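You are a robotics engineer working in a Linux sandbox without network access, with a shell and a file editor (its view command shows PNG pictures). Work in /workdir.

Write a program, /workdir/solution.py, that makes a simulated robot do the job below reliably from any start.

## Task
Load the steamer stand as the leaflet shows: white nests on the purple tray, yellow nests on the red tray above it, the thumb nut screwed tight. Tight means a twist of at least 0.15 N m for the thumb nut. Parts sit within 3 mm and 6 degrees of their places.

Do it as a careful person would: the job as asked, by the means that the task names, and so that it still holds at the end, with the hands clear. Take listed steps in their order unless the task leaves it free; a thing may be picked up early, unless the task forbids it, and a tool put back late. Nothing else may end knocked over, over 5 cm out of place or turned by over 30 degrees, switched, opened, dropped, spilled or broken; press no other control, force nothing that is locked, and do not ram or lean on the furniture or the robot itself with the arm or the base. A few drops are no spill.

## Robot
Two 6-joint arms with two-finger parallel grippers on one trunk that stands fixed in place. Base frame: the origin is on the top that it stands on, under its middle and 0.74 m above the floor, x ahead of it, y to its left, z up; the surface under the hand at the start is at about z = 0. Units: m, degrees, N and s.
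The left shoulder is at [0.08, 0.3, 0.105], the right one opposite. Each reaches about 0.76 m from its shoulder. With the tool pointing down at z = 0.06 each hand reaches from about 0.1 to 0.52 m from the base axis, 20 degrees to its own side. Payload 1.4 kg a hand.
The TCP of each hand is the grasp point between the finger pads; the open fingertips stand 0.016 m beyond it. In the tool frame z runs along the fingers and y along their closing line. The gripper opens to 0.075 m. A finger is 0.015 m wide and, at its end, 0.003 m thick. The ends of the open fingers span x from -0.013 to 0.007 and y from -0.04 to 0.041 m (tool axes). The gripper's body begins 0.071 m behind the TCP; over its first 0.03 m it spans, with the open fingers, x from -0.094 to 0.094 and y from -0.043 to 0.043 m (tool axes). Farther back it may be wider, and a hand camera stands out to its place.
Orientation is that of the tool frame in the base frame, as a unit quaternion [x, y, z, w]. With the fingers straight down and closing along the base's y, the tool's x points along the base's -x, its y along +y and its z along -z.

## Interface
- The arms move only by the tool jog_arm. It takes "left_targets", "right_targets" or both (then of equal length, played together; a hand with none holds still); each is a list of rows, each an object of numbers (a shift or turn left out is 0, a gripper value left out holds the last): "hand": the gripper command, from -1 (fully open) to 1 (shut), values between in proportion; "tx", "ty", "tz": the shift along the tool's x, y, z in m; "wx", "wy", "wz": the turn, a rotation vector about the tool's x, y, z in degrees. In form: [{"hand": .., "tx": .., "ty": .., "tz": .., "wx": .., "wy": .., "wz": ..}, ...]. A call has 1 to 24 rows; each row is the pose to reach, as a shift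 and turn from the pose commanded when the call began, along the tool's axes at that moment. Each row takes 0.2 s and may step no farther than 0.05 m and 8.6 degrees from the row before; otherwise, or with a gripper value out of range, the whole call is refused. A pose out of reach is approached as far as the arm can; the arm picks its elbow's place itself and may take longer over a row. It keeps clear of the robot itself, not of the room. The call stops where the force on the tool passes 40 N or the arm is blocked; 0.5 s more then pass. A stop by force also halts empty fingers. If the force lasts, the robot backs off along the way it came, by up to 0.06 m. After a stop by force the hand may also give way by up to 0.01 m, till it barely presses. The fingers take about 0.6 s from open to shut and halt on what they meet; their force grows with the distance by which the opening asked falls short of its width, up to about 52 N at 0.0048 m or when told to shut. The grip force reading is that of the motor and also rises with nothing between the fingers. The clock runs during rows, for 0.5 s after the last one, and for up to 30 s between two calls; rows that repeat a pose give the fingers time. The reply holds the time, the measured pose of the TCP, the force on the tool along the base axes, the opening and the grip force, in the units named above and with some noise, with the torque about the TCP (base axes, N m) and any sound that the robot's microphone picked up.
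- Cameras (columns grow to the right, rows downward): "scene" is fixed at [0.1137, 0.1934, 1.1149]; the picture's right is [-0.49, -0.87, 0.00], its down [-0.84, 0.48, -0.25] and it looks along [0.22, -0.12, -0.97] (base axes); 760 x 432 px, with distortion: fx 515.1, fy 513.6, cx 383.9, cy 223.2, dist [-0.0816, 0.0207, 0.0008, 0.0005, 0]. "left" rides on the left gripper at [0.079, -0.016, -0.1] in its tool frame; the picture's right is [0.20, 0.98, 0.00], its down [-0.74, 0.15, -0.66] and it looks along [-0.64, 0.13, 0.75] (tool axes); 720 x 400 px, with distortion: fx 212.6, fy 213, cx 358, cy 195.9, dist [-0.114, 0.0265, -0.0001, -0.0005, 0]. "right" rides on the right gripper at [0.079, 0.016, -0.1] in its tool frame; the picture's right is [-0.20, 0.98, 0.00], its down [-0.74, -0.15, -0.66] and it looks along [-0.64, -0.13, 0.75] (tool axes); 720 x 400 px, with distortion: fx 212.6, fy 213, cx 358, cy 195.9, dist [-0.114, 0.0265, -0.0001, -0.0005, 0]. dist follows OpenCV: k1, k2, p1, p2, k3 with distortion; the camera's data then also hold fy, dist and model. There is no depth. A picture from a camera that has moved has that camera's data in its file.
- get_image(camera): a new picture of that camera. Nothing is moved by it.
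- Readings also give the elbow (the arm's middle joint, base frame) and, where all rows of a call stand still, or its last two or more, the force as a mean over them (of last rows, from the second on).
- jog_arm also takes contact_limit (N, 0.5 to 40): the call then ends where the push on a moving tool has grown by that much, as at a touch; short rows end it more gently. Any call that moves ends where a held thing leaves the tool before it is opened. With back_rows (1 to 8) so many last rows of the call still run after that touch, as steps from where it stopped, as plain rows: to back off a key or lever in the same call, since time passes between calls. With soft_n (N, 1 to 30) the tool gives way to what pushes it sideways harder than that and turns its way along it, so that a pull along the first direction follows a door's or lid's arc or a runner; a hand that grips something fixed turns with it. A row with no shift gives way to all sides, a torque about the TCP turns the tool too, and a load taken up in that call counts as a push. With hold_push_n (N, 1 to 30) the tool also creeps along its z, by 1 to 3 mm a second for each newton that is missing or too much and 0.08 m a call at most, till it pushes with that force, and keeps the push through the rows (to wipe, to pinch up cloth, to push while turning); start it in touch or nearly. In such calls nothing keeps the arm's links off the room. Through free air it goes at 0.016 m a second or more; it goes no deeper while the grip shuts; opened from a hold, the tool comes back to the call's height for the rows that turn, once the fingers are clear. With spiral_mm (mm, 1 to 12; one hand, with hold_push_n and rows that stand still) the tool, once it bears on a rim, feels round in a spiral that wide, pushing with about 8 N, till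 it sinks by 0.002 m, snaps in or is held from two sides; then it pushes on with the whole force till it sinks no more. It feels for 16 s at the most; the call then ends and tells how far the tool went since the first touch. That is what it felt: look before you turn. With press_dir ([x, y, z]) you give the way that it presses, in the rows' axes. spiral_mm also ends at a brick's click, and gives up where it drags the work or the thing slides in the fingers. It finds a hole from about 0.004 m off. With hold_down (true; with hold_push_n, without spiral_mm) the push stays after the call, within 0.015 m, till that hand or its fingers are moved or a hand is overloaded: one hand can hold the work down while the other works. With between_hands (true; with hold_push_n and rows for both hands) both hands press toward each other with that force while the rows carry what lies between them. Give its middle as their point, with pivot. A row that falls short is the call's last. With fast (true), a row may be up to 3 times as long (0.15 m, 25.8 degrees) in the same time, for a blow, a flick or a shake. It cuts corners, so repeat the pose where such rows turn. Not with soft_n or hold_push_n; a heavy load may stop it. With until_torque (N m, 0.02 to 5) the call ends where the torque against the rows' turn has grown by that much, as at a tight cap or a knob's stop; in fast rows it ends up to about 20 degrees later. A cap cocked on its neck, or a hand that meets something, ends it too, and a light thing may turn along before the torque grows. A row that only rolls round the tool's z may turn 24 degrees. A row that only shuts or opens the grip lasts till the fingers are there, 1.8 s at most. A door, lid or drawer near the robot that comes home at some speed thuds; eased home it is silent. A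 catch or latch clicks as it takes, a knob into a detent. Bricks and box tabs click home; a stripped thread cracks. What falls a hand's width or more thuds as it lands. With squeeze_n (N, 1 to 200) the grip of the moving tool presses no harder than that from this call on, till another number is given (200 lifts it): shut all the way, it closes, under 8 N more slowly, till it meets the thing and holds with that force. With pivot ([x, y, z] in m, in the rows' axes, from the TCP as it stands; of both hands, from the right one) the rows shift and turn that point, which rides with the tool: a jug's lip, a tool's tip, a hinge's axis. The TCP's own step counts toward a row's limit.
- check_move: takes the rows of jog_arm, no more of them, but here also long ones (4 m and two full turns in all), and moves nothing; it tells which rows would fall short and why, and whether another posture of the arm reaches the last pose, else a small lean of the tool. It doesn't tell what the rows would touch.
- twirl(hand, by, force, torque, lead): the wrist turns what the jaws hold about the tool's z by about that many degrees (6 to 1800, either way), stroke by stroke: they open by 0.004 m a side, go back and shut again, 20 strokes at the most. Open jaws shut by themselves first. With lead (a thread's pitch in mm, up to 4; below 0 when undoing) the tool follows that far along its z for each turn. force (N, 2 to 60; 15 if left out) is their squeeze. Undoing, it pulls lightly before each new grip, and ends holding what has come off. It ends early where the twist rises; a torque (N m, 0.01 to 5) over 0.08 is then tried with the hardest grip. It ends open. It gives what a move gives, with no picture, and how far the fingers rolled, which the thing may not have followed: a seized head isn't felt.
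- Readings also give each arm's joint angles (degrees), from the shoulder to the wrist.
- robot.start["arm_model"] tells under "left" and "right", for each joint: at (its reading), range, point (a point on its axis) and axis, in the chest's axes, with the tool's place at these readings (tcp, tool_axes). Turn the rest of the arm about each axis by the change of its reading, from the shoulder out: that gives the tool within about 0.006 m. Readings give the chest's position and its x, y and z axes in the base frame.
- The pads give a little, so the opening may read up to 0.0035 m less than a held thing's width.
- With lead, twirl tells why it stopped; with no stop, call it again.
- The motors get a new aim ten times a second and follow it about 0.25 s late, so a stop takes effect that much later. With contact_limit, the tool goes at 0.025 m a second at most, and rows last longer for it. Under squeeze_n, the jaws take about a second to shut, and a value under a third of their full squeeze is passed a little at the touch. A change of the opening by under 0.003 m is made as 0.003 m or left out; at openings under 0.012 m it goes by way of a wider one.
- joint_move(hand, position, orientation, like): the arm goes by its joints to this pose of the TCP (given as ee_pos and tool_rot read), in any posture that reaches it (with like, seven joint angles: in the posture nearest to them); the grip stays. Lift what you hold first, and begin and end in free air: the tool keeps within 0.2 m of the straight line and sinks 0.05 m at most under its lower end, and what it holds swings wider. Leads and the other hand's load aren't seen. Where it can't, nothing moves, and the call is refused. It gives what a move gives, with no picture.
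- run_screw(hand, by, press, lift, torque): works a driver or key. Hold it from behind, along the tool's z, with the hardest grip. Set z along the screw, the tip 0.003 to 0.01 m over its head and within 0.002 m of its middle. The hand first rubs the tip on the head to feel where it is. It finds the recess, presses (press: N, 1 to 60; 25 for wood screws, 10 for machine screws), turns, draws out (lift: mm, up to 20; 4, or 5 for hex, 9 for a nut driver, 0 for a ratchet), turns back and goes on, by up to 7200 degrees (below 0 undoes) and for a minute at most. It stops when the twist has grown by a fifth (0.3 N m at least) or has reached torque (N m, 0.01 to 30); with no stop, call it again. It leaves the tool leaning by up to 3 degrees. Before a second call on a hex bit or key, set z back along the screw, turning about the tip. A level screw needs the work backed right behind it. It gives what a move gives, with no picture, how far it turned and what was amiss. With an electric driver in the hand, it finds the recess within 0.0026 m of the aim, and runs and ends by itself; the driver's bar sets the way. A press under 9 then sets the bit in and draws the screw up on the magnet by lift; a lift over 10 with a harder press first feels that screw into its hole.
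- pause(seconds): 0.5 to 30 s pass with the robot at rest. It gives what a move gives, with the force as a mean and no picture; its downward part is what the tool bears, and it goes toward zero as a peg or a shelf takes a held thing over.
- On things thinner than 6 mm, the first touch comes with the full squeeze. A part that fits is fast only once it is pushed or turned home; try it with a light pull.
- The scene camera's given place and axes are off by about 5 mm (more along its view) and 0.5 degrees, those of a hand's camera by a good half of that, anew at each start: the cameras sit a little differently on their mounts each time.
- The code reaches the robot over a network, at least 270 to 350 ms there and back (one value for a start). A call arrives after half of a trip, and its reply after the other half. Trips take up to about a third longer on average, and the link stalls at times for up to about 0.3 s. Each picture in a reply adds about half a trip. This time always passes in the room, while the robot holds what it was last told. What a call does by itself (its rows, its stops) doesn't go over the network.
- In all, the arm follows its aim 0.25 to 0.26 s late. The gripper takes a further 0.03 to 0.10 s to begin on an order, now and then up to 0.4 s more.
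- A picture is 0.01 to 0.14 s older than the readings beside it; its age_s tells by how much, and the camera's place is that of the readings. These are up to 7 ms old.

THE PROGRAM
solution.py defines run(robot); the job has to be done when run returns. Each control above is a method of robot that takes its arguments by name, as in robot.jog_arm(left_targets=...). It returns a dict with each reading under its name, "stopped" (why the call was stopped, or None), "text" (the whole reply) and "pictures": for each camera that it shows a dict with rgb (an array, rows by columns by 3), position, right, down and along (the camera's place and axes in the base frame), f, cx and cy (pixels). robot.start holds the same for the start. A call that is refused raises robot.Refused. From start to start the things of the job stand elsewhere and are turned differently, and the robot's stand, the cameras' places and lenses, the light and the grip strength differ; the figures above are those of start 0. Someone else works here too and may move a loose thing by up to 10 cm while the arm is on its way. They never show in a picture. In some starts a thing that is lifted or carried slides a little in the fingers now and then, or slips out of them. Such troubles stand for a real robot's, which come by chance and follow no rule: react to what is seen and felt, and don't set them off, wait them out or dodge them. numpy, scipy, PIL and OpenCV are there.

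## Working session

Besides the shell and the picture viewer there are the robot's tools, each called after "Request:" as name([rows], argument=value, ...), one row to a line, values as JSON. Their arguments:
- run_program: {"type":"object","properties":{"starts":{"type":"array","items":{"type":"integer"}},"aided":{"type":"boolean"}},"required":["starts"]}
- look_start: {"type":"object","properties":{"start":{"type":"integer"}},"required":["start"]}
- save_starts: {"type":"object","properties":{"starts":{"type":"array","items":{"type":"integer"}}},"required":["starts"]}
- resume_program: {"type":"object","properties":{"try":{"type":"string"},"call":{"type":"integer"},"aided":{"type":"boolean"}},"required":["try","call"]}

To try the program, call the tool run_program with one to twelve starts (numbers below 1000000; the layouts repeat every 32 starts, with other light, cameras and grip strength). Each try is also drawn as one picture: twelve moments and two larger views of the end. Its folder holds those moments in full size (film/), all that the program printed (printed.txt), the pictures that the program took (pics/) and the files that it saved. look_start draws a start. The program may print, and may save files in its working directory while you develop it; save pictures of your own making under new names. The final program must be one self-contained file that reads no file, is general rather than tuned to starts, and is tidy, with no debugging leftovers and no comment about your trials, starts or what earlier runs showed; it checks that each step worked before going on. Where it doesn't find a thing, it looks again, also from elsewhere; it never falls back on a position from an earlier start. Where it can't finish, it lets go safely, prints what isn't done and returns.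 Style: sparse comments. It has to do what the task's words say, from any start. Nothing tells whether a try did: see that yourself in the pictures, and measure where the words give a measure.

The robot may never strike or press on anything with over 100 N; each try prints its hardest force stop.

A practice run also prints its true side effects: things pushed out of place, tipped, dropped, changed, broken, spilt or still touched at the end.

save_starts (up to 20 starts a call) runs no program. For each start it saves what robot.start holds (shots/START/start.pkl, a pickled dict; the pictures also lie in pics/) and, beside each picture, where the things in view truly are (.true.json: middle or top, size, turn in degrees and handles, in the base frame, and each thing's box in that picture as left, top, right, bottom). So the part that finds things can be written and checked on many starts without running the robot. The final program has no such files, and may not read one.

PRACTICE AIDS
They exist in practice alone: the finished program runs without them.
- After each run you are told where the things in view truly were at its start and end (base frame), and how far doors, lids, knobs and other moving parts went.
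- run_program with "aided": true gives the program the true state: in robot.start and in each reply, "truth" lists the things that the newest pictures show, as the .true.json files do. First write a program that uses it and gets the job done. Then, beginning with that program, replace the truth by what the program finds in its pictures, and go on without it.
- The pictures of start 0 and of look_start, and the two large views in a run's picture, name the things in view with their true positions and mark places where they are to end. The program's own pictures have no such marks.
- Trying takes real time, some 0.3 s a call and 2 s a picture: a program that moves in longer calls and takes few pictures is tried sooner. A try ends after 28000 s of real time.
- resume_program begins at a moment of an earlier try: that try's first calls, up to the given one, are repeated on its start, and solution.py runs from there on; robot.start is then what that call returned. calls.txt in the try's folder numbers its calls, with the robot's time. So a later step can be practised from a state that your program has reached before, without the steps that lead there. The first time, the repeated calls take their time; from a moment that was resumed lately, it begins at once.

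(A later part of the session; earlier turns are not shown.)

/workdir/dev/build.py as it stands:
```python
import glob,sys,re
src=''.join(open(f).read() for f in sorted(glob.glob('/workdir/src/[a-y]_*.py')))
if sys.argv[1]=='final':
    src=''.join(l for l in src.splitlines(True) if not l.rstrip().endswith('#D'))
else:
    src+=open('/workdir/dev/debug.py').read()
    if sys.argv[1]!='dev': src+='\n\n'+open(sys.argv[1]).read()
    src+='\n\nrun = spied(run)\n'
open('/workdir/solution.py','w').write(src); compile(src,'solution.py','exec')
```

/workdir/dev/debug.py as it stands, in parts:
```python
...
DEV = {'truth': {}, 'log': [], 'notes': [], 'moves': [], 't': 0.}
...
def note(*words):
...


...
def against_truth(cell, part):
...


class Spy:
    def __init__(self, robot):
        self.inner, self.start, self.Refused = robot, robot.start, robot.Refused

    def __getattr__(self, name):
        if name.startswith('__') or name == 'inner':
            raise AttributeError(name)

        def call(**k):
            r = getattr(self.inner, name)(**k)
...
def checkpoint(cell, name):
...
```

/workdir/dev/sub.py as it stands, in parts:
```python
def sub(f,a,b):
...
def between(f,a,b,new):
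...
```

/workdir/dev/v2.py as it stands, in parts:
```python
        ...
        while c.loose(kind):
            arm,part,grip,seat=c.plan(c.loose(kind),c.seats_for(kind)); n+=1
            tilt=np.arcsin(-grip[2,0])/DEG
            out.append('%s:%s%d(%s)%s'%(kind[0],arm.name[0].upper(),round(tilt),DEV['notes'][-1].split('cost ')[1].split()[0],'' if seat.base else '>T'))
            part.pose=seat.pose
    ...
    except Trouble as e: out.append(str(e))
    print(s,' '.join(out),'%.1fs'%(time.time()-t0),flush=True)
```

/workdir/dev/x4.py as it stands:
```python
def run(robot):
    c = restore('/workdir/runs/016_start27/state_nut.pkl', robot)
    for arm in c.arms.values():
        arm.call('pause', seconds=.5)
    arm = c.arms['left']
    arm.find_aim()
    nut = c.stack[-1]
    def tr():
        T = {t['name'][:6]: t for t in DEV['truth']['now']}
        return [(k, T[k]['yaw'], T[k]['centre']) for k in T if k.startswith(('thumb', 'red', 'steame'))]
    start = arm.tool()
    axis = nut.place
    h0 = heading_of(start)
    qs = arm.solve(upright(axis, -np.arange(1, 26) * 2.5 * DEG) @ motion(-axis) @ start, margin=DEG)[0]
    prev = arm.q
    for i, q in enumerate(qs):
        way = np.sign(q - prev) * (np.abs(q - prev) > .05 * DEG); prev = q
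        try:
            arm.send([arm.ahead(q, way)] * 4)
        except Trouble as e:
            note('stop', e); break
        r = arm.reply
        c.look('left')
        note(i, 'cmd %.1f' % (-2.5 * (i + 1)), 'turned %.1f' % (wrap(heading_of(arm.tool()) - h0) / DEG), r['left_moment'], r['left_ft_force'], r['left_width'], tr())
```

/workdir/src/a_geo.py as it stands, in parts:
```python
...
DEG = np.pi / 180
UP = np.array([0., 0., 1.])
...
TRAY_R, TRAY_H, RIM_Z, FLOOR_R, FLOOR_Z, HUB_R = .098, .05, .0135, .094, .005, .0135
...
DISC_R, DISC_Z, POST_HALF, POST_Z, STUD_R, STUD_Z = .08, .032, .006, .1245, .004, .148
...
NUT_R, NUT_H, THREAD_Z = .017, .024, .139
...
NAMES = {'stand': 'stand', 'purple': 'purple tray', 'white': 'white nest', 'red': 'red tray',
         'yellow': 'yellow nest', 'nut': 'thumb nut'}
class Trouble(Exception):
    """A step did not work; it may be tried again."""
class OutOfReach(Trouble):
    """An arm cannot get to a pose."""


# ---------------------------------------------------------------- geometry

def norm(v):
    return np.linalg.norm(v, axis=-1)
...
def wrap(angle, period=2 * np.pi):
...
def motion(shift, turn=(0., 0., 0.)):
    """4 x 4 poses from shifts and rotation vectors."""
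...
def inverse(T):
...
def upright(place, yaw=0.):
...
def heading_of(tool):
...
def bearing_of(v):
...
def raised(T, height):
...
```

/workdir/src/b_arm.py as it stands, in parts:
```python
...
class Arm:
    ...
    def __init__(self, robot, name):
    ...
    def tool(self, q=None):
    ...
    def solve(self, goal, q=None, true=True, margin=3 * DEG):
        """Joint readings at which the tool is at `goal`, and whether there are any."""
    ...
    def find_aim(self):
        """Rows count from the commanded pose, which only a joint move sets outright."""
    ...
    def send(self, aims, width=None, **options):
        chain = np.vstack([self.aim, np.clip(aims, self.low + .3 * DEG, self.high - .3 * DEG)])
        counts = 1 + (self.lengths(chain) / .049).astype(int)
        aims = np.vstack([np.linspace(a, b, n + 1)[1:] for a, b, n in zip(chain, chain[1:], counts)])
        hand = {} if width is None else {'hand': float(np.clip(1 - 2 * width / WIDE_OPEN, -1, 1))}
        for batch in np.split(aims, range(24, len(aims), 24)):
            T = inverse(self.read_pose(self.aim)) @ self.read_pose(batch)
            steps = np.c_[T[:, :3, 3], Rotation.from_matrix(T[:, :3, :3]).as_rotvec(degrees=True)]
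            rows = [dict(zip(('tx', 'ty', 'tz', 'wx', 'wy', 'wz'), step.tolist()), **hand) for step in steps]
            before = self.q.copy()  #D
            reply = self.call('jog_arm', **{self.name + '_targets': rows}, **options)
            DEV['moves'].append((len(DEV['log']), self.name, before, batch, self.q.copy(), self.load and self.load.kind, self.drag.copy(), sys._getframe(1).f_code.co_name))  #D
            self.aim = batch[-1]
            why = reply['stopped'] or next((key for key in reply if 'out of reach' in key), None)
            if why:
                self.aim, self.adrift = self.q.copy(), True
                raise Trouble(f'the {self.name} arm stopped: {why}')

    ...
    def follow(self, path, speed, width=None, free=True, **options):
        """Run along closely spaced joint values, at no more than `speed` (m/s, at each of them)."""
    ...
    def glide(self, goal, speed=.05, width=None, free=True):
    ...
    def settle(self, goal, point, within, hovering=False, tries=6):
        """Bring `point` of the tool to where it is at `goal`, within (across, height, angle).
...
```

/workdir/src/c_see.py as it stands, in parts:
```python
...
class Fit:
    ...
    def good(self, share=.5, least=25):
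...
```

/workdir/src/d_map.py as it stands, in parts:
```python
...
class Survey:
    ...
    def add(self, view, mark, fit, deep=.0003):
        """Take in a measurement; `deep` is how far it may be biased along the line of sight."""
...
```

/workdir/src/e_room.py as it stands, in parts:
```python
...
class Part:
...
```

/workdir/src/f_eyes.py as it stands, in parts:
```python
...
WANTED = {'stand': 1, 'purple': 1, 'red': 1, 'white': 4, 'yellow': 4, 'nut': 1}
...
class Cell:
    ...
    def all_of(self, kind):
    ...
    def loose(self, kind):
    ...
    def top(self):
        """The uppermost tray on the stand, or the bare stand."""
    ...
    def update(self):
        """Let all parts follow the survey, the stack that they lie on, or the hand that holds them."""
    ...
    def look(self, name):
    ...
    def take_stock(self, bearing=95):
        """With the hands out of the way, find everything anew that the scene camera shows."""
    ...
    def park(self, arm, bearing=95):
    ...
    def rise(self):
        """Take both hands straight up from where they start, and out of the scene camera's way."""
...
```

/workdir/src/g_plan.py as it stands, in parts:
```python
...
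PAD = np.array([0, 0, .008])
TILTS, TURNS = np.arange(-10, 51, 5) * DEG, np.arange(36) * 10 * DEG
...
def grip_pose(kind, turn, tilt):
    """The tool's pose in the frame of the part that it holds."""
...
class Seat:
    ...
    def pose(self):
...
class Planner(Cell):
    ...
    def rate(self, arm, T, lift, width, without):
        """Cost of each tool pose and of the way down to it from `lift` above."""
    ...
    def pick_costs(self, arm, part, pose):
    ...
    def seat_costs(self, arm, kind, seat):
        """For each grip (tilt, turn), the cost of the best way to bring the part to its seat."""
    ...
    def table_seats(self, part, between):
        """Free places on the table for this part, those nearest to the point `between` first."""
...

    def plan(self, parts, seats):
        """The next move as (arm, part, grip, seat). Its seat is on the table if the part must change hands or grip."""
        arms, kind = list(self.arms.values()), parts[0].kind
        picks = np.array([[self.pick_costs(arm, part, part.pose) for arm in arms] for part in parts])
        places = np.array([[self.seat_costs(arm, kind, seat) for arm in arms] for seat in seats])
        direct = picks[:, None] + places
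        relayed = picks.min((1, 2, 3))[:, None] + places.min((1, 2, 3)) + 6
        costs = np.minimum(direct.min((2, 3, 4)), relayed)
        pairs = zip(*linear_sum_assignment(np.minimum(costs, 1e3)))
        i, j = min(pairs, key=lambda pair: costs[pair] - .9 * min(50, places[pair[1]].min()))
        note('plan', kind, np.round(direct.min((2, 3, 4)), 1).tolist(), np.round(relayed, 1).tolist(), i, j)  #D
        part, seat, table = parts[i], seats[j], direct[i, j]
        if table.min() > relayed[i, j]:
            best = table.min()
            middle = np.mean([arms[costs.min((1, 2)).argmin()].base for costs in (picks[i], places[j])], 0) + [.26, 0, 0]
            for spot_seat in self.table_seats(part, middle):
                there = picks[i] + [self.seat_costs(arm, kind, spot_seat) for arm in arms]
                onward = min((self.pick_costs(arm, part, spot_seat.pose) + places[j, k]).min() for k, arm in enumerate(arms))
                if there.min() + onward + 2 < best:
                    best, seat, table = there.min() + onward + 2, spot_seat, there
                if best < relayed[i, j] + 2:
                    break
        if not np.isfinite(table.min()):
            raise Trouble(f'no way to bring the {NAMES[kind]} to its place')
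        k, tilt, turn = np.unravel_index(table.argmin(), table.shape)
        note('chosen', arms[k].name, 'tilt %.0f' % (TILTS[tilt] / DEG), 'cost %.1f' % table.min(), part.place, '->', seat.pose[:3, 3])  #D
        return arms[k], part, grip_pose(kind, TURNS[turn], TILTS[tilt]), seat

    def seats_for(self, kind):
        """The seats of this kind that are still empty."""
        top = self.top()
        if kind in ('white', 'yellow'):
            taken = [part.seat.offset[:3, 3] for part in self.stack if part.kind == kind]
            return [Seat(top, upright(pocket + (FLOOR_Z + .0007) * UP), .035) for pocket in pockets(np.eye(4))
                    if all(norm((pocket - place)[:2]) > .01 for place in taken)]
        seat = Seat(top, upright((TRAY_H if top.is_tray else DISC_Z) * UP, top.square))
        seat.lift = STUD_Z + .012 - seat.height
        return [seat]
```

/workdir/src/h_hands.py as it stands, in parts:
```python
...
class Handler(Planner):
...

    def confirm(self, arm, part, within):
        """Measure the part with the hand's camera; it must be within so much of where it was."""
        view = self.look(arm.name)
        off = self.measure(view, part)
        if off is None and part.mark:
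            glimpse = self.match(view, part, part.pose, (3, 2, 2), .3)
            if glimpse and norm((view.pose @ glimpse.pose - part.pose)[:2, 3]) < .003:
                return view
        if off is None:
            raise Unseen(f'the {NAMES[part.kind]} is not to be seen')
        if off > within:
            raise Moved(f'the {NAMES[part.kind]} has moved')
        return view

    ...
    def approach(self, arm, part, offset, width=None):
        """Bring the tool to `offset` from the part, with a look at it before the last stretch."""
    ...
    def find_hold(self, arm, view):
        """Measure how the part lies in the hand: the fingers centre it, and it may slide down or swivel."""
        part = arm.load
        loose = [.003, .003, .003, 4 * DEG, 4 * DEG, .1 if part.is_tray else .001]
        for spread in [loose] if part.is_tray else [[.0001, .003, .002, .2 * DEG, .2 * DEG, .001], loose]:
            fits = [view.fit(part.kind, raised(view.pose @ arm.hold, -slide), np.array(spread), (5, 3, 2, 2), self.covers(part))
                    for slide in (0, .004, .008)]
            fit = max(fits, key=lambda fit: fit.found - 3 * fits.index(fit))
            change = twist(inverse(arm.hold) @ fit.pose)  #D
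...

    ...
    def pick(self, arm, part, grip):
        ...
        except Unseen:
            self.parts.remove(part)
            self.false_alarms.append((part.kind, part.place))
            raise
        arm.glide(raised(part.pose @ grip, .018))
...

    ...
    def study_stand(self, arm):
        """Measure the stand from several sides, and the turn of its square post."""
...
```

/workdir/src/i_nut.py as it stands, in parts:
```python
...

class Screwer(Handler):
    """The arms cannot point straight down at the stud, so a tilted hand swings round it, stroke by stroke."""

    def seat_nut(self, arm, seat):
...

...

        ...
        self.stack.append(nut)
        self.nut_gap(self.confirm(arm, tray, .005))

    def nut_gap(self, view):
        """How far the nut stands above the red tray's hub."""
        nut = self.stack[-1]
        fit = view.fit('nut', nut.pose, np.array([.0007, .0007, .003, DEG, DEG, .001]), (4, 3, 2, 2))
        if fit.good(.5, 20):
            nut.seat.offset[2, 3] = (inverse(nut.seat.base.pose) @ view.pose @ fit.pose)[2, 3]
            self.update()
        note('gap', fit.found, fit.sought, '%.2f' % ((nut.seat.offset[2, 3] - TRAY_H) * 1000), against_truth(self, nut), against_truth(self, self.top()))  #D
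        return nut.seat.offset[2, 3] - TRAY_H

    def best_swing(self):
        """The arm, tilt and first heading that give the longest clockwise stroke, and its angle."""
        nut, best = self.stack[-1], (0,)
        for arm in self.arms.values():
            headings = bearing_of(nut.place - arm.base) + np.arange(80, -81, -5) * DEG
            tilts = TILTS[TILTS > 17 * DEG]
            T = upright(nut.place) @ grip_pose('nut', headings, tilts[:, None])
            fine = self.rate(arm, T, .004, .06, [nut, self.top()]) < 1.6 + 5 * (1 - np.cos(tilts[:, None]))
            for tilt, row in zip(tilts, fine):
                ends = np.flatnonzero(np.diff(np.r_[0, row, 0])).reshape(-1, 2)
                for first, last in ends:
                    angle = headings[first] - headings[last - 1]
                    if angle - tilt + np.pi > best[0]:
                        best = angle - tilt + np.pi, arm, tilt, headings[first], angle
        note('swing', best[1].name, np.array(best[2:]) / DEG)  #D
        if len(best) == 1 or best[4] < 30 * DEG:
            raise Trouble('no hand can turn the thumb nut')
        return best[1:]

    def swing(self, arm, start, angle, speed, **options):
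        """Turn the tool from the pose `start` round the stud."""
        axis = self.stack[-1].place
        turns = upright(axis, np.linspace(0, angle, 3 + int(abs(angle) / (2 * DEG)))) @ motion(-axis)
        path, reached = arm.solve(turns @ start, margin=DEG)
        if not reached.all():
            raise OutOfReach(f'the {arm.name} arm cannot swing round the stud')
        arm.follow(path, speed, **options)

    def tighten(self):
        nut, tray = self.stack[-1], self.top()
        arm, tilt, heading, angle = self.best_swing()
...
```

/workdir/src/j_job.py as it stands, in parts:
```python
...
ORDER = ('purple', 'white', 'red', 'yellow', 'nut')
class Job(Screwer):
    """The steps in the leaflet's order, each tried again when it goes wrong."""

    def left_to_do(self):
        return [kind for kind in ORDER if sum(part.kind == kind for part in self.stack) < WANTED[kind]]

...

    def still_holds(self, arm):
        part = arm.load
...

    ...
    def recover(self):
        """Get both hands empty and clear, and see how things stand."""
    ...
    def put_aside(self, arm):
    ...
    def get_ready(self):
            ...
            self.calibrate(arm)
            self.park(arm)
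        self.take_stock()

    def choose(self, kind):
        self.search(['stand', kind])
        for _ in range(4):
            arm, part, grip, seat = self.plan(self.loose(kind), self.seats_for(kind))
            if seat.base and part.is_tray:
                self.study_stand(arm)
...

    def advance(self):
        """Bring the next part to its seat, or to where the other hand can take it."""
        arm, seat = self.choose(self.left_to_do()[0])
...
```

Request:
resume_program(try="017_start27", call=541, aided=true)

```text
start 27: the program ran to its end; ended at 1180 s after 53 calls; force stops 0; side effects: ns knob is still touched; picture: runs/018_start27/film.png
truly, at the start (base frame, m): steamer stand middle [0.268, 0.004, 0.074], turned -100.0 degrees; purple lined steaming tray middle [0.25, 0.238, 0.025], turned -71.0 degrees; white noodle nest middle [0.41, 0.001, 0.009], turned 83.0 degrees; white noodle nest middle [0.442, 0.096, 0.009], turned 136.0 degrees; white noodle nest middle [0.431, 0.208, 0.009], turned 162.0 degrees; white noodle nest middle [0.563, 0.257, 0.009], turned 157.0 degrees; red lined steaming tray middle [0.258, -0.37, 0.025], turned 158.0 degrees; yellow noodle nest middle [0.357, -0.172, 0.009], turned 79.0 degrees; yellow noodle nest middle [0.45, -0.184, 0.009], turned 136.0 degrees; yellow noodle nest middle [0.492, -0.292, 0.009], turned 16.0 degrees; yellow noodle nest middle [0.614, -0.381, 0.009], turned -8.0 degrees; thumb nut middle [0.234, -0.139, 0.012], turned -82.0 degrees; plunger cap middle [0.325, 0.41, 0.011], turned 90.0 degrees; plunger peg middle [0.325, 0.485, 0.053], turned 90.0 degrees; stiff dough ball middle [0.215, 0.445, 0.023], turned 90.0 degrees; pale plunger bar middle [0.435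, 0.54, 0.008], turned -91.0 degrees
truly, at the end (base frame, m): purple lined steaming tray middle [0.269, 0.004, 0.057], turned -99.0 degrees; red lined steaming tray middle [0.269, 0.004, 0.107], turned -100.0 degrees; yellow noodle nest middle [0.327, -0.005, 0.097], turned 80.0 degrees; yellow noodle nest middle [0.212, 0.015, 0.097], turned 167.0 degrees; yellow noodle nest middle [0.258, -0.052, 0.097], turned 32.0 degrees; yellow noodle nest middle [0.278, 0.062, 0.097], turned 71.0 degrees; thumb nut middle [0.268, 0.004, 0.144], turned -129.0 degrees; steamer leaflet middle [0.613, -0.019, 0.133], turned -89.0 degrees; plunger cap middle [0.325, 0.41, 0.011], turned 90.0 degrees
```

```bash
cd /workdir && cat runs/018_start27/notes.txt | cut -c1-260
```

```text
1127.1 #5 0 cmd -2.5 turned -2.1 [-0.12, 0.04, 0.08] [-1.0, 0.9, 0.8] 0.0331 [('steame', -89.0, [0.613, -0.019, 0.133]), ('red li', -99.0, [0.269, 0.004, 0.107]), ('thumb ', -91.0, [0.268, 0.004, 0.144])]
1129.3 #7 1 cmd -5.0 turned -4.6 [-0.08, 0.05, 0.12] [-1.8, 1.5, -2.4] 0.0331 [('steame', -89.0, [0.613, -0.019, 0.133]), ('red li', -99.0, [0.269, 0.004, 0.107]), ('thumb ', -94.0, [0.268, 0.004, 0.144])]
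1131.4 #9 2 cmd -7.5 turned -7.2 [-0.04, -0.07, 0.08] [-3.7, 3.1, -1.0] 0.0331 [('steame', -89.0, [0.613, -0.019, 0.133]), ('red li', -99.0, [0.269, 0.004, 0.107]), ('thumb ', -96.0, [0.268, 0.004, 0.144])]
1133.6 #11 3 cmd -10.0 turned -9.8 [-0.04, -0.09, 0.1] [-2.7, 2.9, -0.4] 0.0331 [('steame', -89.0, [0.613, -0.019, 0.133]), ('red li', -99.0, [0.269, 0.004, 0.107]), ('thumb ', -99.0, [0.268, 0.004, 0.144])]
1135.8 #13 4 cmd -12.5 turned -12.1 [-0.01, -0.01, 0.1] [-1.3, 1.1, 0.8] 0.0331 [('steame', -89.0, [0.613, -0.019, 0.133]), ('red li', -99.0, [0.269, 0.004, 0.107]), ('thumb ', -101.0, [0.268, 0.004, 0.144])]
1137.9 #15 5 cmd -15.0 turned -14.5 [0.01, -0.01, 0.09] [-2.6, 2.1, -0.1] 0.0331 [('steame', -89.0, [0.613, -0.019, 0.133]), ('red li', -99.0, [0.269, 0.004, 0.107]), ('thumb ', -103.0, [0.268, 0.004, 0.144])]
1140.1 #17 6 cmd -17.5 turned -16.8 [-0.03, 0.01, 0.13] [-2.2, 1.8, -0.7] 0.0331 [('steame', -89.0, [0.613, -0.019, 0.133]), ('red li', -99.0, [0.269, 0.004, 0.107]), ('thumb ', -105.0, [0.268, 0.004, 0.144])]
1142.2 #19 7 cmd -20.0 turned -19.2 [-0.04, 0.06, 0.16] [-1.8, 1.8, 0.5] 0.0331 [('steame', -89.0, [0.613, -0.019, 0.133]), ('red li', -100.0, [0.269, 0.004, 0.107]), ('thumb ', -108.0, [0.268, 0.004, 0.144])]
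1144.4 #21 8 cmd -22.5 turned -21.8 [-0.07, 0.01, 0.15] [-1.8, 2.1, 0.2] 0.0331 [('steame', -89.0, [0.613, -0.019, 0.133]), ('red li', -100.0, [0.269, 0.004, 0.107]), ('thumb ', -110.0, [0.268, 0.004, 0.144])]
1146.6 #23 9 cmd -25.0 turned -24.3 [-0.02, -0.01, 0.15] [-2.2, 1.8, -0.5] 0.0331 [('steame', -89.0, [0.613, -0.019, 0.133]), ('red li', -100.0, [0.269, 0.004, 0.107]), ('thumb ', -113.0, [0.268, 0.004, 0.144])]
1148.8 #25 10 cmd -27.5 turned -26.8 [-0.02, -0.01, 0.17] [-3.1, 2.4, 0.0] 0.0329 [('steame', -89.0, [0.613, -0.019, 0.133]), ('red li', -100.0, [0.269, 0.004, 0.107]), ('thumb ', -115.0, [0.268, 0.004, 0.144])]
1150.9 #27 11 cmd -30.0 turned -29.0 [0.0, 0.05, 0.21] [-3.0, 1.8, -0.2] 0.0329 [('steame', -89.0, [0.613, -0.019, 0.133]), ('red li', -100.0, [0.269, 0.004, 0.107]), ('thumb ', -117.0, [0.268, 0.004, 0.144])]
1153.1 #29 12 cmd -32.5 turned -31.5 [-0.01, 0.03, 0.2] [-2.4, 1.4, -0.1] 0.0329 [('steame', -89.0, [0.613, -0.019, 0.133]), ('red li', -100.0, [0.269, 0.004, 0.107]), ('thumb ', -119.0, [0.268, 0.004, 0.144])]
1155.2 #31 13 cmd -35.0 turned -33.9 [0.02, -0.03, 0.23] [-2.6, 1.7, -0.1] 0.0329 [('steame', -89.0, [0.613, -0.019, 0.133]), ('red li', -100.0, [0.269, 0.004, 0.107]), ('thumb ', -120.0, [0.268, 0.004, 0.144])]
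1157.4 #33 14 cmd -37.5 turned -36.2 [0.05, 0.01, 0.21] [-3.3, 2.6, -0.4] 0.0329 [('steame', -89.0, [0.613, -0.019, 0.133]), ('red li', -100.0, [0.269, 0.004, 0.107]), ('thumb ', -122.0, [0.268, 0.004, 0.144])]
1159.6 #35 15 cmd -40.0 turned -39.1 [-0.02, -0.16, 0.2] [-4.7, 2.8, 0.1] 0.0329 [('steame', -89.0, [0.613, -0.019, 0.133]), ('red li', -100.0, [0.269, 0.004, 0.107]), ('thumb ', -123.0, [0.268, 0.004, 0.144])]
1161.7 #37 16 cmd -42.5 turned -41.3 [0.03, 0.0, 0.26] [-3.0, 2.3, -0.2] 0.0329 [('steame', -89.0, [0.613, -0.019, 0.133]), ('red li', -100.0, [0.269, 0.004, 0.107]), ('thumb ', -123.0, [0.268, 0.004, 0.144])]
1163.9 #39 17 cmd -45.0 turned -43.6 [0.02, 0.04, 0.31] [-2.8, 1.3, 0.4] 0.0329 [('steame', -89.0, [0.613, -0.019, 0.133]), ('red li', -100.0, [0.269, 0.004, 0.107]), ('thumb ', -124.0, [0.268, 0.004, 0.144])]
1166.1 #41 18 cmd -47.5 turned -46.2 [0.02, 0.04, 0.29] [-4.0, 2.3, -1.3] 0.0329 [('steame', -89.0, [0.613, -0.019, 0.133]), ('red li', -100.0, [0.269, 0.004, 0.107]), ('thumb ', -126.0, [0.268, 0.004, 0.144])]
1168.2 #43 19 cmd -50.0 turned -48.3 [0.04, 0.05, 0.32] [-2.8, 2.0, 0.2] 0.0329 [('steame', -89.0, [0.613, -0.019, 0.133]), ('red li', -100.0, [0.269, 0.004, 0.107]), ('thumb ', -126.0, [0.268, 0.004, 0.144])]
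1170.4 #45 20 cmd -52.5 turned -50.9 [0.03, 0.02, 0.29] [-3.4, 2.5, -0.2] 0.0329 [('steame', -89.0, [0.613, -0.019, 0.133]), ('red li', -100.0, [0.269, 0.004, 0.107]), ('thumb ', -127.0, [0.268, 0.004, 0.144])]
1172.5 #47 21 cmd -55.0 turned -53.5 [0.06, 0.04, 0.27] [-4.2, 3.2, 0.3] 0.0329 [('steame', -89.0, [0.613, -0.019, 0.133]), ('red li', -100.0, [0.269, 0.004, 0.107]), ('thumb ', -127.0, [0.268, 0.004, 0.144])]
1174.7 #49 22 cmd -57.5 turned -56.2 [0.03, -0.09, 0.29] [-4.2, 3.1, 0.6] 0.0329 [('steame', -89.0, [0.613, -0.019, 0.133]), ('red li', -100.0, [0.269, 0.004, 0.107]), ('thumb ', -128.0, [0.268, 0.004, 0.144])]
1176.9 #51 23 cmd -60.0 turned -58.8 [0.01, -0.01, 0.19] [-3.4, 3.0, 0.6] 0.0329 [('steame', -89.0, [0.613, -0.019, 0.133]), ('red li', -100.0, [0.269, 0.004, 0.107]), ('thumb ', -128.0, [0.268, 0.004, 0.144])]
1179.0 #53 24 cmd -62.5 turned -61.3 [0.02, -0.11, 0.29] [-4.1, 3.0, -0.2] 0.0331 [('steame', -89.0, [0.613, -0.019, 0.133]), ('red li', -100.0, [0.269, 0.004, 0.107]), ('thumb ', -129.0, [0.268, 0.004, 0.144])]
```

```bash
cd /workdir && sed -i "s/    nut = c.stack\[-1\]/    nut = c.stack[-1]\n    arm.grip(0, 45)/; s/np.arange(1, 26) \* 2.5/np.arange(1, 18) * 4/; s/-2.5 \* (i + 1)/-4 * (i + 1)/; s/(k, T\[k\]\['yaw'\], T\[k\]\['centre'\])/(k, T[k]['yaw'], T[k]['centre'][:2])/; s/r\['left_width'\]/r['left_width'], r['left_grip_force']/; s/, 'steame'//" dev/x4.py && python dev/build.py dev/x4.py
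```

```text
(no output)
```

Request:
resume_program(try="017_start27", call=541, aided=true)

```text
start 27: the program ran to its end; ended at 1164 s after 38 calls; force stops 0; side effects: ns knob is still touched; picture: runs/019_start27/film.png
truly, at the start (base frame, m): steamer stand middle [0.268, 0.004, 0.074], turned -100.0 degrees; purple lined steaming tray middle [0.25, 0.238, 0.025], turned -71.0 degrees; white noodle nest middle [0.41, 0.001, 0.009], turned 83.0 degrees; white noodle nest middle [0.442, 0.096, 0.009], turned 136.0 degrees; white noodle nest middle [0.431, 0.208, 0.009], turned 162.0 degrees; white noodle nest middle [0.563, 0.257, 0.009], turned 157.0 degrees; red lined steaming tray middle [0.258, -0.37, 0.025], turned 158.0 degrees; yellow noodle nest middle [0.357, -0.172, 0.009], turned 79.0 degrees; yellow noodle nest middle [0.45, -0.184, 0.009], turned 136.0 degrees; yellow noodle nest middle [0.492, -0.292, 0.009], turned 16.0 degrees; yellow noodle nest middle [0.614, -0.381, 0.009], turned -8.0 degrees; thumb nut middle [0.234, -0.139, 0.012], turned -82.0 degrees; plunger cap middle [0.325, 0.41, 0.011], turned 90.0 degrees; plunger peg middle [0.325, 0.485, 0.053], turned 90.0 degrees; stiff dough ball middle [0.215, 0.445, 0.023], turned 90.0 degrees; pale plunger bar middle [0.435, 0.54, 0.008], turned -91.0 degrees
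truly, at the end (base frame, m): purple lined steaming tray middle [0.269, 0.005, 0.057], turned -102.0 degrees; red lined steaming tray middle [0.269, 0.005, 0.107], turned -102.0 degrees; yellow noodle nest middle [0.326, -0.007, 0.097], turned 77.0 degrees; yellow noodle nest middle [0.212, 0.018, 0.097], turned 164.0 degrees; yellow noodle nest middle [0.256, -0.051, 0.097], turned 29.0 degrees; yellow noodle nest middle [0.281, 0.063, 0.097], turned 69.0 degrees; thumb nut middle [0.269, 0.005, 0.144], turned -146.0 degrees; steamer leaflet middle [0.613, -0.019, 0.133], turned -89.0 degrees; plunger cap middle [0.325, 0.41, 0.011], turned 90.0 degrees
```

```bash
cd /workdir && cat runs/019_start27/notes.txt | cut -c1-260
```

```text
1128.7 #6 0 cmd -4.0 turned -3.8 [-0.18, -0.05, 0.09] [-3.8, 3.9, 0.4] 0.0327 41.5 [('red li', -99.0, [0.269, 0.004]), ('thumb ', -93.0, [0.268, 0.004])]
1130.9 #8 1 cmd -8.0 turned -7.6 [-0.19, -0.1, 0.11] [-3.6, 3.5, -0.6] 0.0327 41.6 [('red li', -99.0, [0.269, 0.004]), ('thumb ', -96.0, [0.268, 0.004])]
1133.0 #10 2 cmd -12.0 turned -11.5 [0.03, 0.06, 0.08] [-2.0, 2.2, 0.0] 0.0327 41.8 [('red li', -99.0, [0.269, 0.004]), ('thumb ', -100.0, [0.268, 0.004])]
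1135.2 #12 3 cmd -16.0 turned -15.4 [-0.13, -0.09, 0.13] [-4.0, 3.3, 0.1] 0.0327 42.3 [('red li', -99.0, [0.269, 0.004]), ('thumb ', -104.0, [0.268, 0.004])]
1137.4 #14 4 cmd -20.0 turned -19.0 [0.02, 0.14, 0.11] [-3.3, 2.8, 0.0] 0.0327 41.6 [('red li', -99.0, [0.269, 0.004]), ('thumb ', -107.0, [0.268, 0.004])]
1139.5 #16 5 cmd -24.0 turned -23.0 [0.04, 0.16, 0.12] [-1.4, 1.1, -0.2] 0.0327 41.9 [('red li', -99.0, [0.269, 0.004]), ('thumb ', -111.0, [0.268, 0.004])]
1141.7 #18 6 cmd -28.0 turned -27.0 [0.04, 0.18, 0.2] [-1.6, 1.5, 0.6] 0.0327 41.9 [('red li', -99.0, [0.269, 0.004]), ('thumb ', -115.0, [0.268, 0.004])]
1143.9 #20 7 cmd -32.0 turned -30.8 [0.08, 0.15, 0.23] [-3.1, 3.0, -0.4] 0.0327 41.6 [('red li', -99.0, [0.268, 0.004]), ('thumb ', -119.0, [0.268, 0.004])]
1146.0 #22 8 cmd -36.0 turned -34.1 [0.02, 0.22, 0.25] [-2.3, 2.5, 0.7] 0.0325 41.6 [('red li', -99.0, [0.268, 0.004]), ('thumb ', -122.0, [0.268, 0.004])]
1148.2 #24 9 cmd -40.0 turned -38.2 [0.09, 0.06, 0.31] [-2.5, 2.2, 0.3] 0.0325 41.7 [('red li', -100.0, [0.269, 0.004]), ('thumb ', -126.0, [0.268, 0.004])]
1150.3 #26 10 cmd -44.0 turned -41.9 [0.03, 0.11, 0.38] [-2.7, 2.5, 0.1] 0.0325 41.6 [('red li', -100.0, [0.268, 0.004]), ('thumb ', -129.0, [0.268, 0.004])]
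1152.5 #28 11 cmd -48.0 turned -45.6 [0.06, -0.02, 0.45] [-3.3, 2.8, 0.1] 0.0325 41.1 [('red li', -100.0, [0.269, 0.004]), ('thumb ', -133.0, [0.268, 0.004])]
1154.7 #30 12 cmd -52.0 turned -49.2 [0.13, 0.04, 0.53] [-1.6, 0.0, -0.1] 0.0325 41.2 [('red li', -100.0, [0.268, 0.004]), ('thumb ', -136.0, [0.268, 0.004])]
1156.8 #32 13 cmd -56.0 turned -53.2 [-0.04, -0.17, 0.56] [-4.4, 2.3, 0.2] 0.0325 41.4 [('red li', -100.0, [0.269, 0.004]), ('thumb ', -140.0, [0.268, 0.004])]
1159.0 #34 14 cmd -60.0 turned -57.2 [0.14, 0.03, 0.48] [-3.2, 2.0, -0.4] 0.0325 40.7 [('red li', -100.0, [0.269, 0.004]), ('thumb ', -141.0, [0.268, 0.004])]
1161.2 #36 15 cmd -64.0 turned -60.7 [0.09, -0.1, 0.62] [-3.5, 1.9, 0.3] 0.0325 41.9 [('red li', -101.0, [0.269, 0.005]), ('thumb ', -143.0, [0.269, 0.004])]
1163.3 #38 16 cmd -68.0 turned -64.7 [0.16, 0.01, 0.61] [-3.9, 1.4, -0.6] 0.0325 41.2 [('red li', -102.0, [0.269, 0.005]), ('thumb ', -146.0, [0.269, 0.005])]
```

```bash
cd /workdir
(timeout 550 python dev/v2.py $(seq 0 15) > /tmp/v2a.txt 2>&1 &) ; timeout 550 python dev/v2.py $(seq 16 31) > /tmp/v2b.txt 2>&1; sleep 5; cat /tmp/v2a.txt /tmp/v2b.txt
```

```text
0 p:L40(4.3) w:L0(0.5) w:L10(0.2) w:L15(0.8) w:L30(1.8) r:L20(2.5) y:R20(0.6) y:L20(1.0) y:R25(1.2) y:R35(2.8) n:L10(1.8) 9.2s
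1 p:R40(4.3) w:L5(0.2) w:L15(0.5) w:L0(1.7) w:L30(1.8) r:R25(3.0) y:R10(0.3) y:R20(0.6) y:R20(1.1) y:R25(1.3) n:L45(4.5) 9.2s
2 p:L40(4.2) w:L5(0.1) w:R30(1.5) w:L30(1.6) w:L35(2.2) r:R20(2.5) y:R10(0.2) y:R10(0.2) y:R5(0.4) y:R5(0.4) n:R20(2.1) 10.3s
3 p:L40(4.3) w:L5(0.1) w:L0(0.7) w:L10(0.5) w:L30(1.7) r:L20(2.6) y:R15(0.4) y:R20(0.8) y:R30(1.4) y:R35(4.3) n:R35(4.0) 9.7s
4 p:L40(4.3) w:L15(0.7) w:L35(2.0) w:L40(3.0) w:R30(3.3) r:L20(2.6) y:R15(0.4) y:L25(1.5) y:R35(2.3) y:L35(1.9) n:R45(4.2) 9.2s
5 p:R40(4.3) w:R5(0.1) w:R5(0.4) w:R30(1.5) w:L35(1.8) r:R20(2.5) y:R5(0.2) y:R5(0.5) y:R20(0.6) y:R30(1.3) n:R-10(7.6) 8.8s
6 p:R40(4.2) w:R10(0.2) w:R15(0.6) w:L40(2.6) w:R10(2.4) r:R20(2.5) y:R5(0.2) y:R10(0.2) y:R-10(2.0) y:R45(3.1) n:R20(2.3) 9.3s
7 p:L40(4.3) w:L5(0.1) w:L0(0.7) w:L10(0.8) w:L35(2.2) r:L20(2.5) y:L15(0.4) y:R20(0.7) y:L-10(2.2) y:R40(2.8) n:L15(1.5) 9.0s
8 p:L40(4.2) w:L30(1.7) w:R15(1.3) w:L30(1.5) w:R35(2.1) r:R20(2.5) y:R5(0.1) y:R30(1.7) y:R35(2.1) y:R10(2.2) n:R30(3.0) 9.8s
9 p:R40(4.3) w:R15(0.7) w:R30(1.5) w:R-10(1.7) w:L45(3.3) r:R20(2.5) y:R5(0.1) y:R10(0.2) y:R20(0.7) y:R35(2.1) n:R35(4.0) 8.8s
10 p:R40(4.3) w:R30(1.8) w:R-5(1.6) w:R-5(1.7) w:L35(2.1) r:R20(2.5) y:R5(0.2) y:R5(0.2) y:R5(0.5) y:R30(1.3) n:R-10(6.0) 8.9s
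11 p:L40(4.3) w:L5(0.1) w:L10(0.4) w:L0(1.1) w:L35(1.9) r:R25(2.9) y:R15(0.6) y:R25(0.9) y:R25(1.1) y:R10(1.2) n:L35(3.4) 10.3s
12 p:L40(4.2) w:L5(0.1) w:L10(0.3) w:L5(0.6) w:L45(3.0) r:L20(2.5) y:L20(0.6) y:R25(0.9) y:R30(1.7) y:L0(2.5) n:L35(3.8) 9.1s
13 p:R40(4.3) w:R5(0.1) w:R0(0.3) w:R35(2.2) w:R15(2.9) r:R20(2.5) y:R10(0.2) y:R-10(1.4) y:R40(2.3) y:R-5(3.4) n:R15(1.7) 9.4s
14 p:R40(4.2) w:R5(0.5) w:R30(1.5) w:R15(0.9) w:L35(1.9) r:R20(2.5) y:R10(0.2) y:R10(0.4) y:R0(2.0) y:R45(3.5) n:R40(3.9) 8.9s
15 p:L40(4.4) w:L5(0.2) w:L0(0.7) w:L15(0.5) w:L30(1.6) r:L25(2.9) y:R15(0.4) y:R30(1.4) y:R40(2.7) no way to bring the yellow nest to its place 9.2s
16 p:R40(4.3) w:R15(0.7) w:L30(1.8) w:L-5(1.3) w:R30(1.8) r:R20(2.5) y:R5(0.1) y:R10(0.2) y:R20(1.0) y:R20(0.9) n:R15(1.6) 9.9s
17 p:L40(4.3) w:L0(0.1) w:L0(1.4) w:L15(0.5) w:L-5(1.1) r:L20(2.5) y:L5(0.7) y:L25(0.9) y:R25(1.2) y:L5(2.0) n:L10(1.6) 10.0s
18 p:L40(4.3) w:L5(0.1) w:L10(0.3) w:L0(1.2) w:L35(1.8) r:L20(2.5) y:R25(0.9) y:L30(1.5) y:L20(2.9) y:R45(3.7) n:L30(2.8) 8.7s
19 p:L40(4.3) w:L10(0.2) w:L0(1.0) w:L5(1.0) w:L45(3.2) r:R25(3.1) y:R30(1.4) y:R35(1.9) y:L35(2.5) y:L-10(3.8) n:R25(2.2) 9.6s
20 p:L40(4.3) w:L5(0.0) w:L5(0.3) w:L30(1.6) w:L35(2.0) r:R25(3.2) y:R15(0.4) y:R30(1.9) y:R35(2.3) y:R50(4.6) n:L15(2.1) 9.6s
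21 p:L40(4.3) w:R-10(1.3) w:R15(0.9) w:R-10(2.0) w:L30(1.5) r:R25(3.6) y:R5(0.0) y:R10(0.2) y:R0(2.7) n:R10(3.1) 9.0s
22 p:L40(4.3) w:L0(0.6) w:L10(0.2) w:L0(1.2) w:L45(3.1) r:L20(2.5) y:L10(0.4) y:R20(0.6) y:L-10(1.7) y:R35(2.2) n:L40(4.0) 8.9s
23 p:R40(4.3) w:R0(0.3) w:R10(0.3) w:R30(1.5) w:L30(1.5) r:R20(2.5) y:R5(0.1) y:R5(0.1) y:R0(0.5) y:R25(1.3) n:R-10(4.0) 9.5s
24 p:L40(4.2) w:L5(0.1) w:L5(0.3) w:L-5(1.6) w:L30(1.7) r:R20(2.5) y:R5(0.1) y:R15(0.7) y:R25(1.3) y:R35(2.5) n:R10(2.4) 10.0s
25 p:L40(4.3) w:L5(0.1) w:L0(0.5) w:L30(1.5) w:L10(2.2) r:L20(2.5) y:L10(0.2) y:R25(1.3) y:L30(1.8) y:R30(1.8) n:L15(1.5) 10.1s
26 p:L40(4.3) w:L0(0.5) w:L5(0.2) w:L5(0.7) w:L30(1.6) r:L25(3.1) y:R15(0.4) y:R15(0.5) y:R25(1.2) y:L-10(2.4) n:L30(2.9) 9.8s
27 p:R40(4.2) w:R10(0.4) w:L5(1.0) w:L35(2.3) w:L10(2.1) r:R20(2.5) y:R5(0.1) y:R30(1.3) y:R35(2.3) y:R15(2.4) n:R25(2.5) 10.7s
28 p:R40(4.3) w:R5(0.1) w:R-10(1.8) w:L40(2.4) w:L35(2.0) r:R20(2.5) y:R5(0.1) y:R10(0.3) y:R15(0.3) y:R30(1.7) n:R-10(8.1) 8.6s
29 p:L40(4.3) w:L10(0.3) w:L0(0.7) w:L15(1.6) w:L-10(2.7) r:R30(3.3) y:R15(0.4) y:R20(0.9) y:R30(1.7) y:R30(3.4) n:R35(3.7) 10.0s
30 p:L40(4.3) w:L5(0.1) w:L0(1.2) w:L30(1.6) w:L15(1.1) r:L30(3.3) y:R20(0.6) y:R20(1.2) y:L35(2.1) y:L15(2.1) n:L15(1.7) 9.7s
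31 p:L40(4.3) w:L0(0.0) w:L0(0.2) w:L30(1.6) w:L50(5.0) r:L20(2.5) y:L-5(1.4) y:R30(1.4) y:R35(2.1) y:L20(2.5) n:L35(3.9) 8.8s
```

```bash
cd /workdir && python - <<'E'
exec(open('dev/sub.py').read())
sub('a_geo.py','''    """An arm cannot get to a pose."""
''','''    """An arm cannot get to a pose."""


class Resisted(Trouble):
    """A turn has met the torque at which it was to end."""
''')
sub('b_arm.py','''                raise Trouble(f'the {self.name} arm stopped: {why}')''','''                raise (Resisted if 'torque grew' in why else Trouble)(f'the {self.name} arm stopped: {why}')''')
between('i_nut.py','''    def nut_gap(self, view):''',None,'''    def nut_gap(self, view):
        """How far the nut stands above the red tray's hub."""
        nut = self.all_of('nut')[0]
        fit = view.fit('nut', nut.pose, np.array([.0007, .0007, .003, DEG, DEG, .001]), (4, 3, 2, 2))
        if fit.good(.5, 20):
            nut.seat.offset[2, 3] = max(TRAY_H, (inverse(nut.seat.base.pose) @ view.pose @ fit.pose)[2, 3])
            self.update()
        note('gap', fit.found, fit.sought, '%.2f' % (((inverse(nut.seat.base.pose) @ view.pose @ fit.pose)[2, 3] - TRAY_H) * 1000), against_truth(self, nut), against_truth(self, self.top()))  #D
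        return nut.seat.offset[2, 3] - TRAY_H

    def nut_grasp(self, heading, tilt):
        return upright(self.all_of('nut')[0].place) @ grip_pose('nut', heading, tilt)

    def best_swing(self):
        """The arm, tilt and first heading that give the longest clockwise stroke, and its angle."""
        nut, options = self.all_of('nut')[0], []
        for arm in self.arms.values():
            headings = bearing_of(nut.place - arm.base) + np.arange(80, -81, -5) * DEG
            tilts = TILTS[TILTS > 17 * DEG]
            costs = self.rate(arm, self.nut_grasp(headings, tilts[:, None]), .004, NUT_OPENING + .006, [nut, self.top()])
            for tilt, row in zip(tilts, costs):
                fine = row < 1.6 + 5 * (1 - np.cos(tilt))
                for first, last in np.flatnonzero(np.diff(np.r_[0, fine, 0])).reshape(-1, 2):
                    if last - first > 6:
                        options.append((arm, tilt, headings[first], headings[first] - headings[last - 1]))
        if not options:
            raise Trouble('no hand can turn the thumb nut')
        return max(options, key=lambda option: option[3] - option[1])

    def swing(self, arm, start, angle, speed, **options):
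        """Turn the tool from the pose `start` round the stud."""
        axis = self.top().place
        turns = upright(axis, np.linspace(0, angle, 3 + int(abs(angle) / (2 * DEG)))) @ motion(-axis)
        path, reached = arm.solve(turns @ start, margin=DEG)
        if not reached.all():
            raise OutOfReach(f'the {arm.name} arm cannot swing round the stud')
        arm.follow(path, speed, **options)

    def stroke(self, arm, tilt, heading, angle, speed, torque):
        """Take the nut from `heading` and turn it. Gives whether the twist rose to `torque`, and the gap before."""
        nut, here = self.all_of('nut')[0], heading_of(arm.tool())
        self.swing(arm, self.nut_grasp(here, tilt), wrap(heading - here), .22)
        gap = self.nut_gap(self.confirm(arm, self.top(), .006))
        arm.settle(self.nut_grasp(heading, tilt), PAD, (.0015, .002, 2 * DEG), tries=2)
        arm.grip(0, 30)
        if arm.width < 2 * NUT_R - .006:
            self.lose(nut)
            raise Trouble('the thumb nut is not on the stud')
        resisted = False
        try:
            self.swing(arm, raised(arm.tool(), .002 * np.sign(angle)), angle, speed, free=False, until_torque=torque)
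        except Resisted:
            resisted = True
        note('stroke', 'width %.1f' % (arm.width * 1000), 'turned %.0f' % (wrap(heading_of(arm.tool()) - heading) / DEG), resisted, arm.reply[arm.name + '_moment'], arm.reply[arm.name + '_ft_force'], against_truth(self, nut))  #D
        arm.grip(NUT_OPENING)
        if arm.adrift:
            arm.find_aim()
        return resisted, gap

    def tighten(self):
        """Run the nut down in quick strokes, then twist it slowly to twice the torque that counts as tight."""
        tray = self.top()
        arm, tilt, heading, angle = self.best_swing()
        note('swing', arm.name, np.array([tilt, heading, angle]) / DEG)  #D
        middle = heading - angle / 2
        self.approach(arm, tray, inverse(tray.pose) @ raised(self.nut_grasp(middle, tilt), .025), NUT_OPENING)
        arm.glide(self.nut_grasp(middle, tilt))
        for _ in range(int(3600 * DEG / angle)):
            snug, gap = self.stroke(arm, tilt, heading, -angle, .2, .2)
            if snug and gap > .0025:
                print('the thumb nut binds before it is down; turning it back')
                self.stroke(arm, tilt, heading - angle, angle, .2, .4)
            elif snug and self.stroke(arm, tilt, middle + 12 * DEG, -24 * DEG, .042, .3)[0]:
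                self.tight = True
                return arm.glide(raised(arm.tool(), .025))
        raise Trouble('the thumb nut does not come tight')
''')
sub('i_nut.py','''class Screwer(Handler):''','''NUT_OPENING = 2 * NUT_R + .02


class Screwer(Handler):''')
sub('i_nut.py','''        self.nut_gap(self.confirm(arm, tray, .005))
''','''        self.nut_gap(self.confirm(arm, tray, .005))
        arm.glide(raised(arm.tool(), .02), width=NUT_OPENING)
''')
sub('h_hands.py','''    def confirm(self, arm, part, within):''','''    def lose(self, part):
        """Forget where a part is: it may have fallen anywhere."""
        self.parts.remove(part)
        self.stack[:] = [other for other in self.stack if other is not part]
        self.fallen.add(part.kind)

    def confirm(self, arm, part, within):''')
sub('j_job.py','''            self.parts.remove(part)
            self.fallen.add(part.kind)
''','''            self.lose(part)
''')
between('j_job.py','''    def left_to_do(self):''','''    def still_holds''','''    def __init__(self, robot):
        super().__init__(robot)
        self.ready = self.tight = self.checked = False

    def left_to_do(self):
        return [kind for kind in ORDER if sum(part.kind == kind for part in self.stack) < WANTED[kind]]

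''')
sub('j_job.py','''            self.park(arm)
        self.take_stock()
''','''            self.park(arm)
        self.take_stock()
        self.ready = True
''')
sub('j_job.py','''    def advance(self):
''','''    def carry(self):
''')
open('src/j_job.py','a').write('''
    def check(self):
        """Look over the finished stand once more, and take the hands away."""
        self.study_stand(min(self.arms.values(), key=lambda arm: norm(arm.tool()[:3, 3] - self.top().place)))
        for arm in self.arms.values():
            self.park(arm)
        self.checked = not self.left_to_do()

    def work(self):
        troubles = 0
        for _ in range(70):
            try:
                if troubles:
                    self.recover()
                elif not self.ready:
                    self.rise()
                if not self.ready:
                    self.get_ready()
                elif self.left_to_do():
                    self.carry()
                elif not self.tight:
                    self.tighten()
                else:
                    self.check()
                troubles = 0
                checkpoint(self, '%02d' % (len(self.stack) + self.tight))  #D
            except (Trouble, np.linalg.LinAlgError) as trouble:
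                print(trouble)
                note('TROUBLE', trouble, traceback.format_exc().splitlines()[-7:-2:2])  #D
                troubles += 1
            if self.checked or troubles == 8:
                return

    def give_up(self):
        """Put down what is held and take the hands away, as far as that can be done."""
        for arm in self.arms.values():
            for step in (self.back_off, self.put_aside, self.park):
                try:
                    step(arm)
                except Trouble as trouble:
                    print(trouble)
        undone = [f'the {NAMES[kind]} is not in place' for kind in self.left_to_do()]
        undone += ['the thumb nut is not tight'] * (not self.tight)
        print('Not done: ' + ('; '.join(undone) or 'the last look at the stand'))


def run(robot):
    job = Job(robot)
    try:
        job.work()
    finally:
        if job.checked:
            print('The stand is loaded and the thumb nut is tight.')
        else:
            job.give_up()
''')
sub('j_job.py','''        for arm in self.arms.values():
            if arm.load is not None:
                self.put_aside(arm)
''','''        for arm in self.arms.values():
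            self.put_aside(arm)
''')
sub('j_job.py','''        part = arm.load
        self.find_hold(arm, self.look(arm.name))
''','''        part = arm.load
        if part is None:
            return
        self.find_hold(arm, self.look(arm.name))
''')
# lookahead
between('g_plan.py','''    def plan(self, parts, seats):''','''    def seats_for''','''    def stopover(self, part, picks, near, onward, enough):
        """The best place on the table for a part to wait: its whole cost, the seat, and the cost of each grip."""
        best = np.inf, None, None
        for seat in self.table_seats(part, near):
            there = picks + [self.seat_costs(arm, part.kind, seat) for arm in self.arms.values()]
            cost = there.min() + onward(seat.pose)
            if cost < best[0]:
                best = cost, seat, there
            if best[0] < enough:
                break
        return best

    def move(self, part, seat, costs):
        if not np.isfinite(costs.min()):
            raise Trouble(f'no way to bring the {NAMES[part.kind]} to its place')
        k, tilt, turn = np.unravel_index(costs.argmin(), costs.shape)
        note('chosen', part.kind, list(self.arms)[k], 'tilt %.0f' % (TILTS[tilt] / DEG), 'cost %.1f' % costs.min(), part.place, '->', seat.pose[:3, 3])  #D
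        return list(self.arms.values())[k], part, grip_pose(part.kind, TURNS[turn], TILTS[tilt]), seat

    def all_pick_costs(self, part, pose):
        return np.array([self.pick_costs(arm, part, pose) for arm in self.arms.values()])

    def front_of(self, costs):
        """The spot before the arm that has the lowest of these costs."""
        return list(self.arms.values())[costs.min((1, 2)).argmin()].base + [.26, 0, 0]

    def plan(self, kind):
        """The next move as (arm, part, grip, seat). Its seat is on the table if the part must change hands or grip."""
        parts, seats = self.loose(kind), self.seats_for(kind)
        picks = np.array([self.all_pick_costs(part, part.pose) for part in parts])
        places = np.array([[self.seat_costs(arm, kind, seat) for arm in self.arms.values()] for seat in seats])
        direct = picks[:, None] + places
        relayed = picks.min((1, 2, 3))[:, None] + places.min((1, 2, 3)) + 6
        costs = np.minimum(direct.min((2, 3, 4)), relayed)
        pairs = zip(*linear_sum_assignment(np.minimum(costs, 1e3)))
        i, j = min(pairs, key=lambda pair: costs[pair] - .9 * min(50, places[pair[1]].min()))
        note('plan', kind, np.round(direct.min((2, 3, 4)), 1).tolist(), np.round(relayed, 1).tolist(), i, j)  #D
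        if direct[i, j].min() > relayed[i, j]:
            cost, seat, there = self.stopover(
                parts[i], picks[i], (self.front_of(picks[i]) + self.front_of(places[j])) / 2,
                lambda pose: (self.all_pick_costs(parts[i], pose) + places[j]).min(), relayed[i, j])
            if cost + 2 < direct[i, j].min():
                return self.move(parts[i], seat, there)
        return self.move(parts[i], seats[j], direct[i, j])

    def make_room(self):
        """A move for a part that would be hard to get at once the trays are on the stand, or None."""
        def later(part, pose):
            heights = [DISC_Z + .005, DISC_Z + TRAY_H + .005][:1 if part.kind == 'white' else 2]
            self.parts += [Part('red', upright(self.top().place * [1, 1, 0] + height * UP)) for height in heights]
            cost = self.all_pick_costs(part, pose).min()
            del self.parts[-len(heights):]
            return cost

        for part in self.loose('white') + self.loose('yellow') + self.loose('nut'):
            if norm((part.place - self.top().place)[:2]) < .28 and (stay := later(part, part.pose)) > 4:
                picks = self.all_pick_costs(part, part.pose)
                note('hemmed in', part.kind, part.place, 'now %.1f later %.1f' % (picks.min(), stay))  #D
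                if picks.min() + 2 < stay:
                    cost, seat, there = self.stopover(part, picks, self.front_of(picks), lambda pose: later(part, pose), picks.min() + 1)
                    if cost + 1 < stay:
                        return self.move(part, seat, there)

''')
between('j_job.py','''            arm, part, grip, seat = self.plan(self.loose(kind), self.seats_for(kind))
            if seat.base''','''            try:''','''            arm, part, grip, seat = kind in ('purple', 'red') and self.make_room() or self.plan(kind)
            if seat.base and part.is_tray:
                self.study_stand(arm)
                if self.left_to_do()[0] != kind:
                    raise Trouble('a nest is out of its ring')
                arm, part, grip, seat = self.plan(kind)
''')
s=open('dev/v2.py').read().replace("c.plan(c.loose(kind),c.seats_for(kind))","kind in ('purple', 'red') and c.make_room() or c.plan(kind)").replace("(kind[0],","(part.kind[0],").replace("    print(s,","    out+=['['+n.split('hemmed in')[1]+']' for n in DEV['notes'] if 'hemmed' in n]; DEV['notes'].clear()\n    print(s,")
open('dev/v2.py','w').write(s)
E
(timeout 550 python dev/v2.py $(seq 0 15) > /tmp/v2a.txt 2>&1 &) ; timeout 550 python dev/v2.py $(seq 16 31) > /tmp/v2b.txt 2>&1; sleep 15; cat /tmp/v2a.txt /tmp/v2b.txt | grep -E "\[|>T|no way|Error|loop"
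```

```text
5 n:R-5(0.6)>T p:R40(4.3) w:R5(0.1) w:R5(0.4) w:R30(1.5) w:L35(1.8) r:R20(2.5) y:R5(0.2) y:R5(0.5) y:R20(0.6) y:R30(1.3) n:R20(2.1) [ nut [ 0.17 -0.27  0.  ] now 0.3 later 4.4] 12.0s
15 y:L20(0.6)>T p:L40(4.4) w:L5(0.2) w:L0(0.7) w:L15(0.5) w:L30(1.6) r:L25(2.9) y:R15(0.4) y:L-10(1.3) y:R30(1.7) y:R40(2.7) n:L15(1.6) [ yellow [0.5  0.05 0.  ] now 0.3 later inf] 13.0s
20 y:L20(0.7)>T p:L40(4.3) w:L5(0.0) w:L5(0.3) w:L30(1.6) w:L35(2.0) r:R25(3.2) y:R15(0.4) y:L20(1.0) y:R35(2.0) y:R30(2.0) n:L15(2.1) [ yellow [0.48 0.03 0.  ] now 0.4 later 4.3] 13.0s
28 n:R-5(0.3)>T p:R40(4.3) w:R5(0.1) w:R-10(1.8) w:L40(2.4) w:L35(2.0) r:R20(2.5) y:R5(0.1) y:R10(0.3) y:R15(0.3) y:R30(1.7) n:R20(2.4) [ nut [ 0.18 -0.3   0.  ] now 0.2 later 4.9] 11.5s
```

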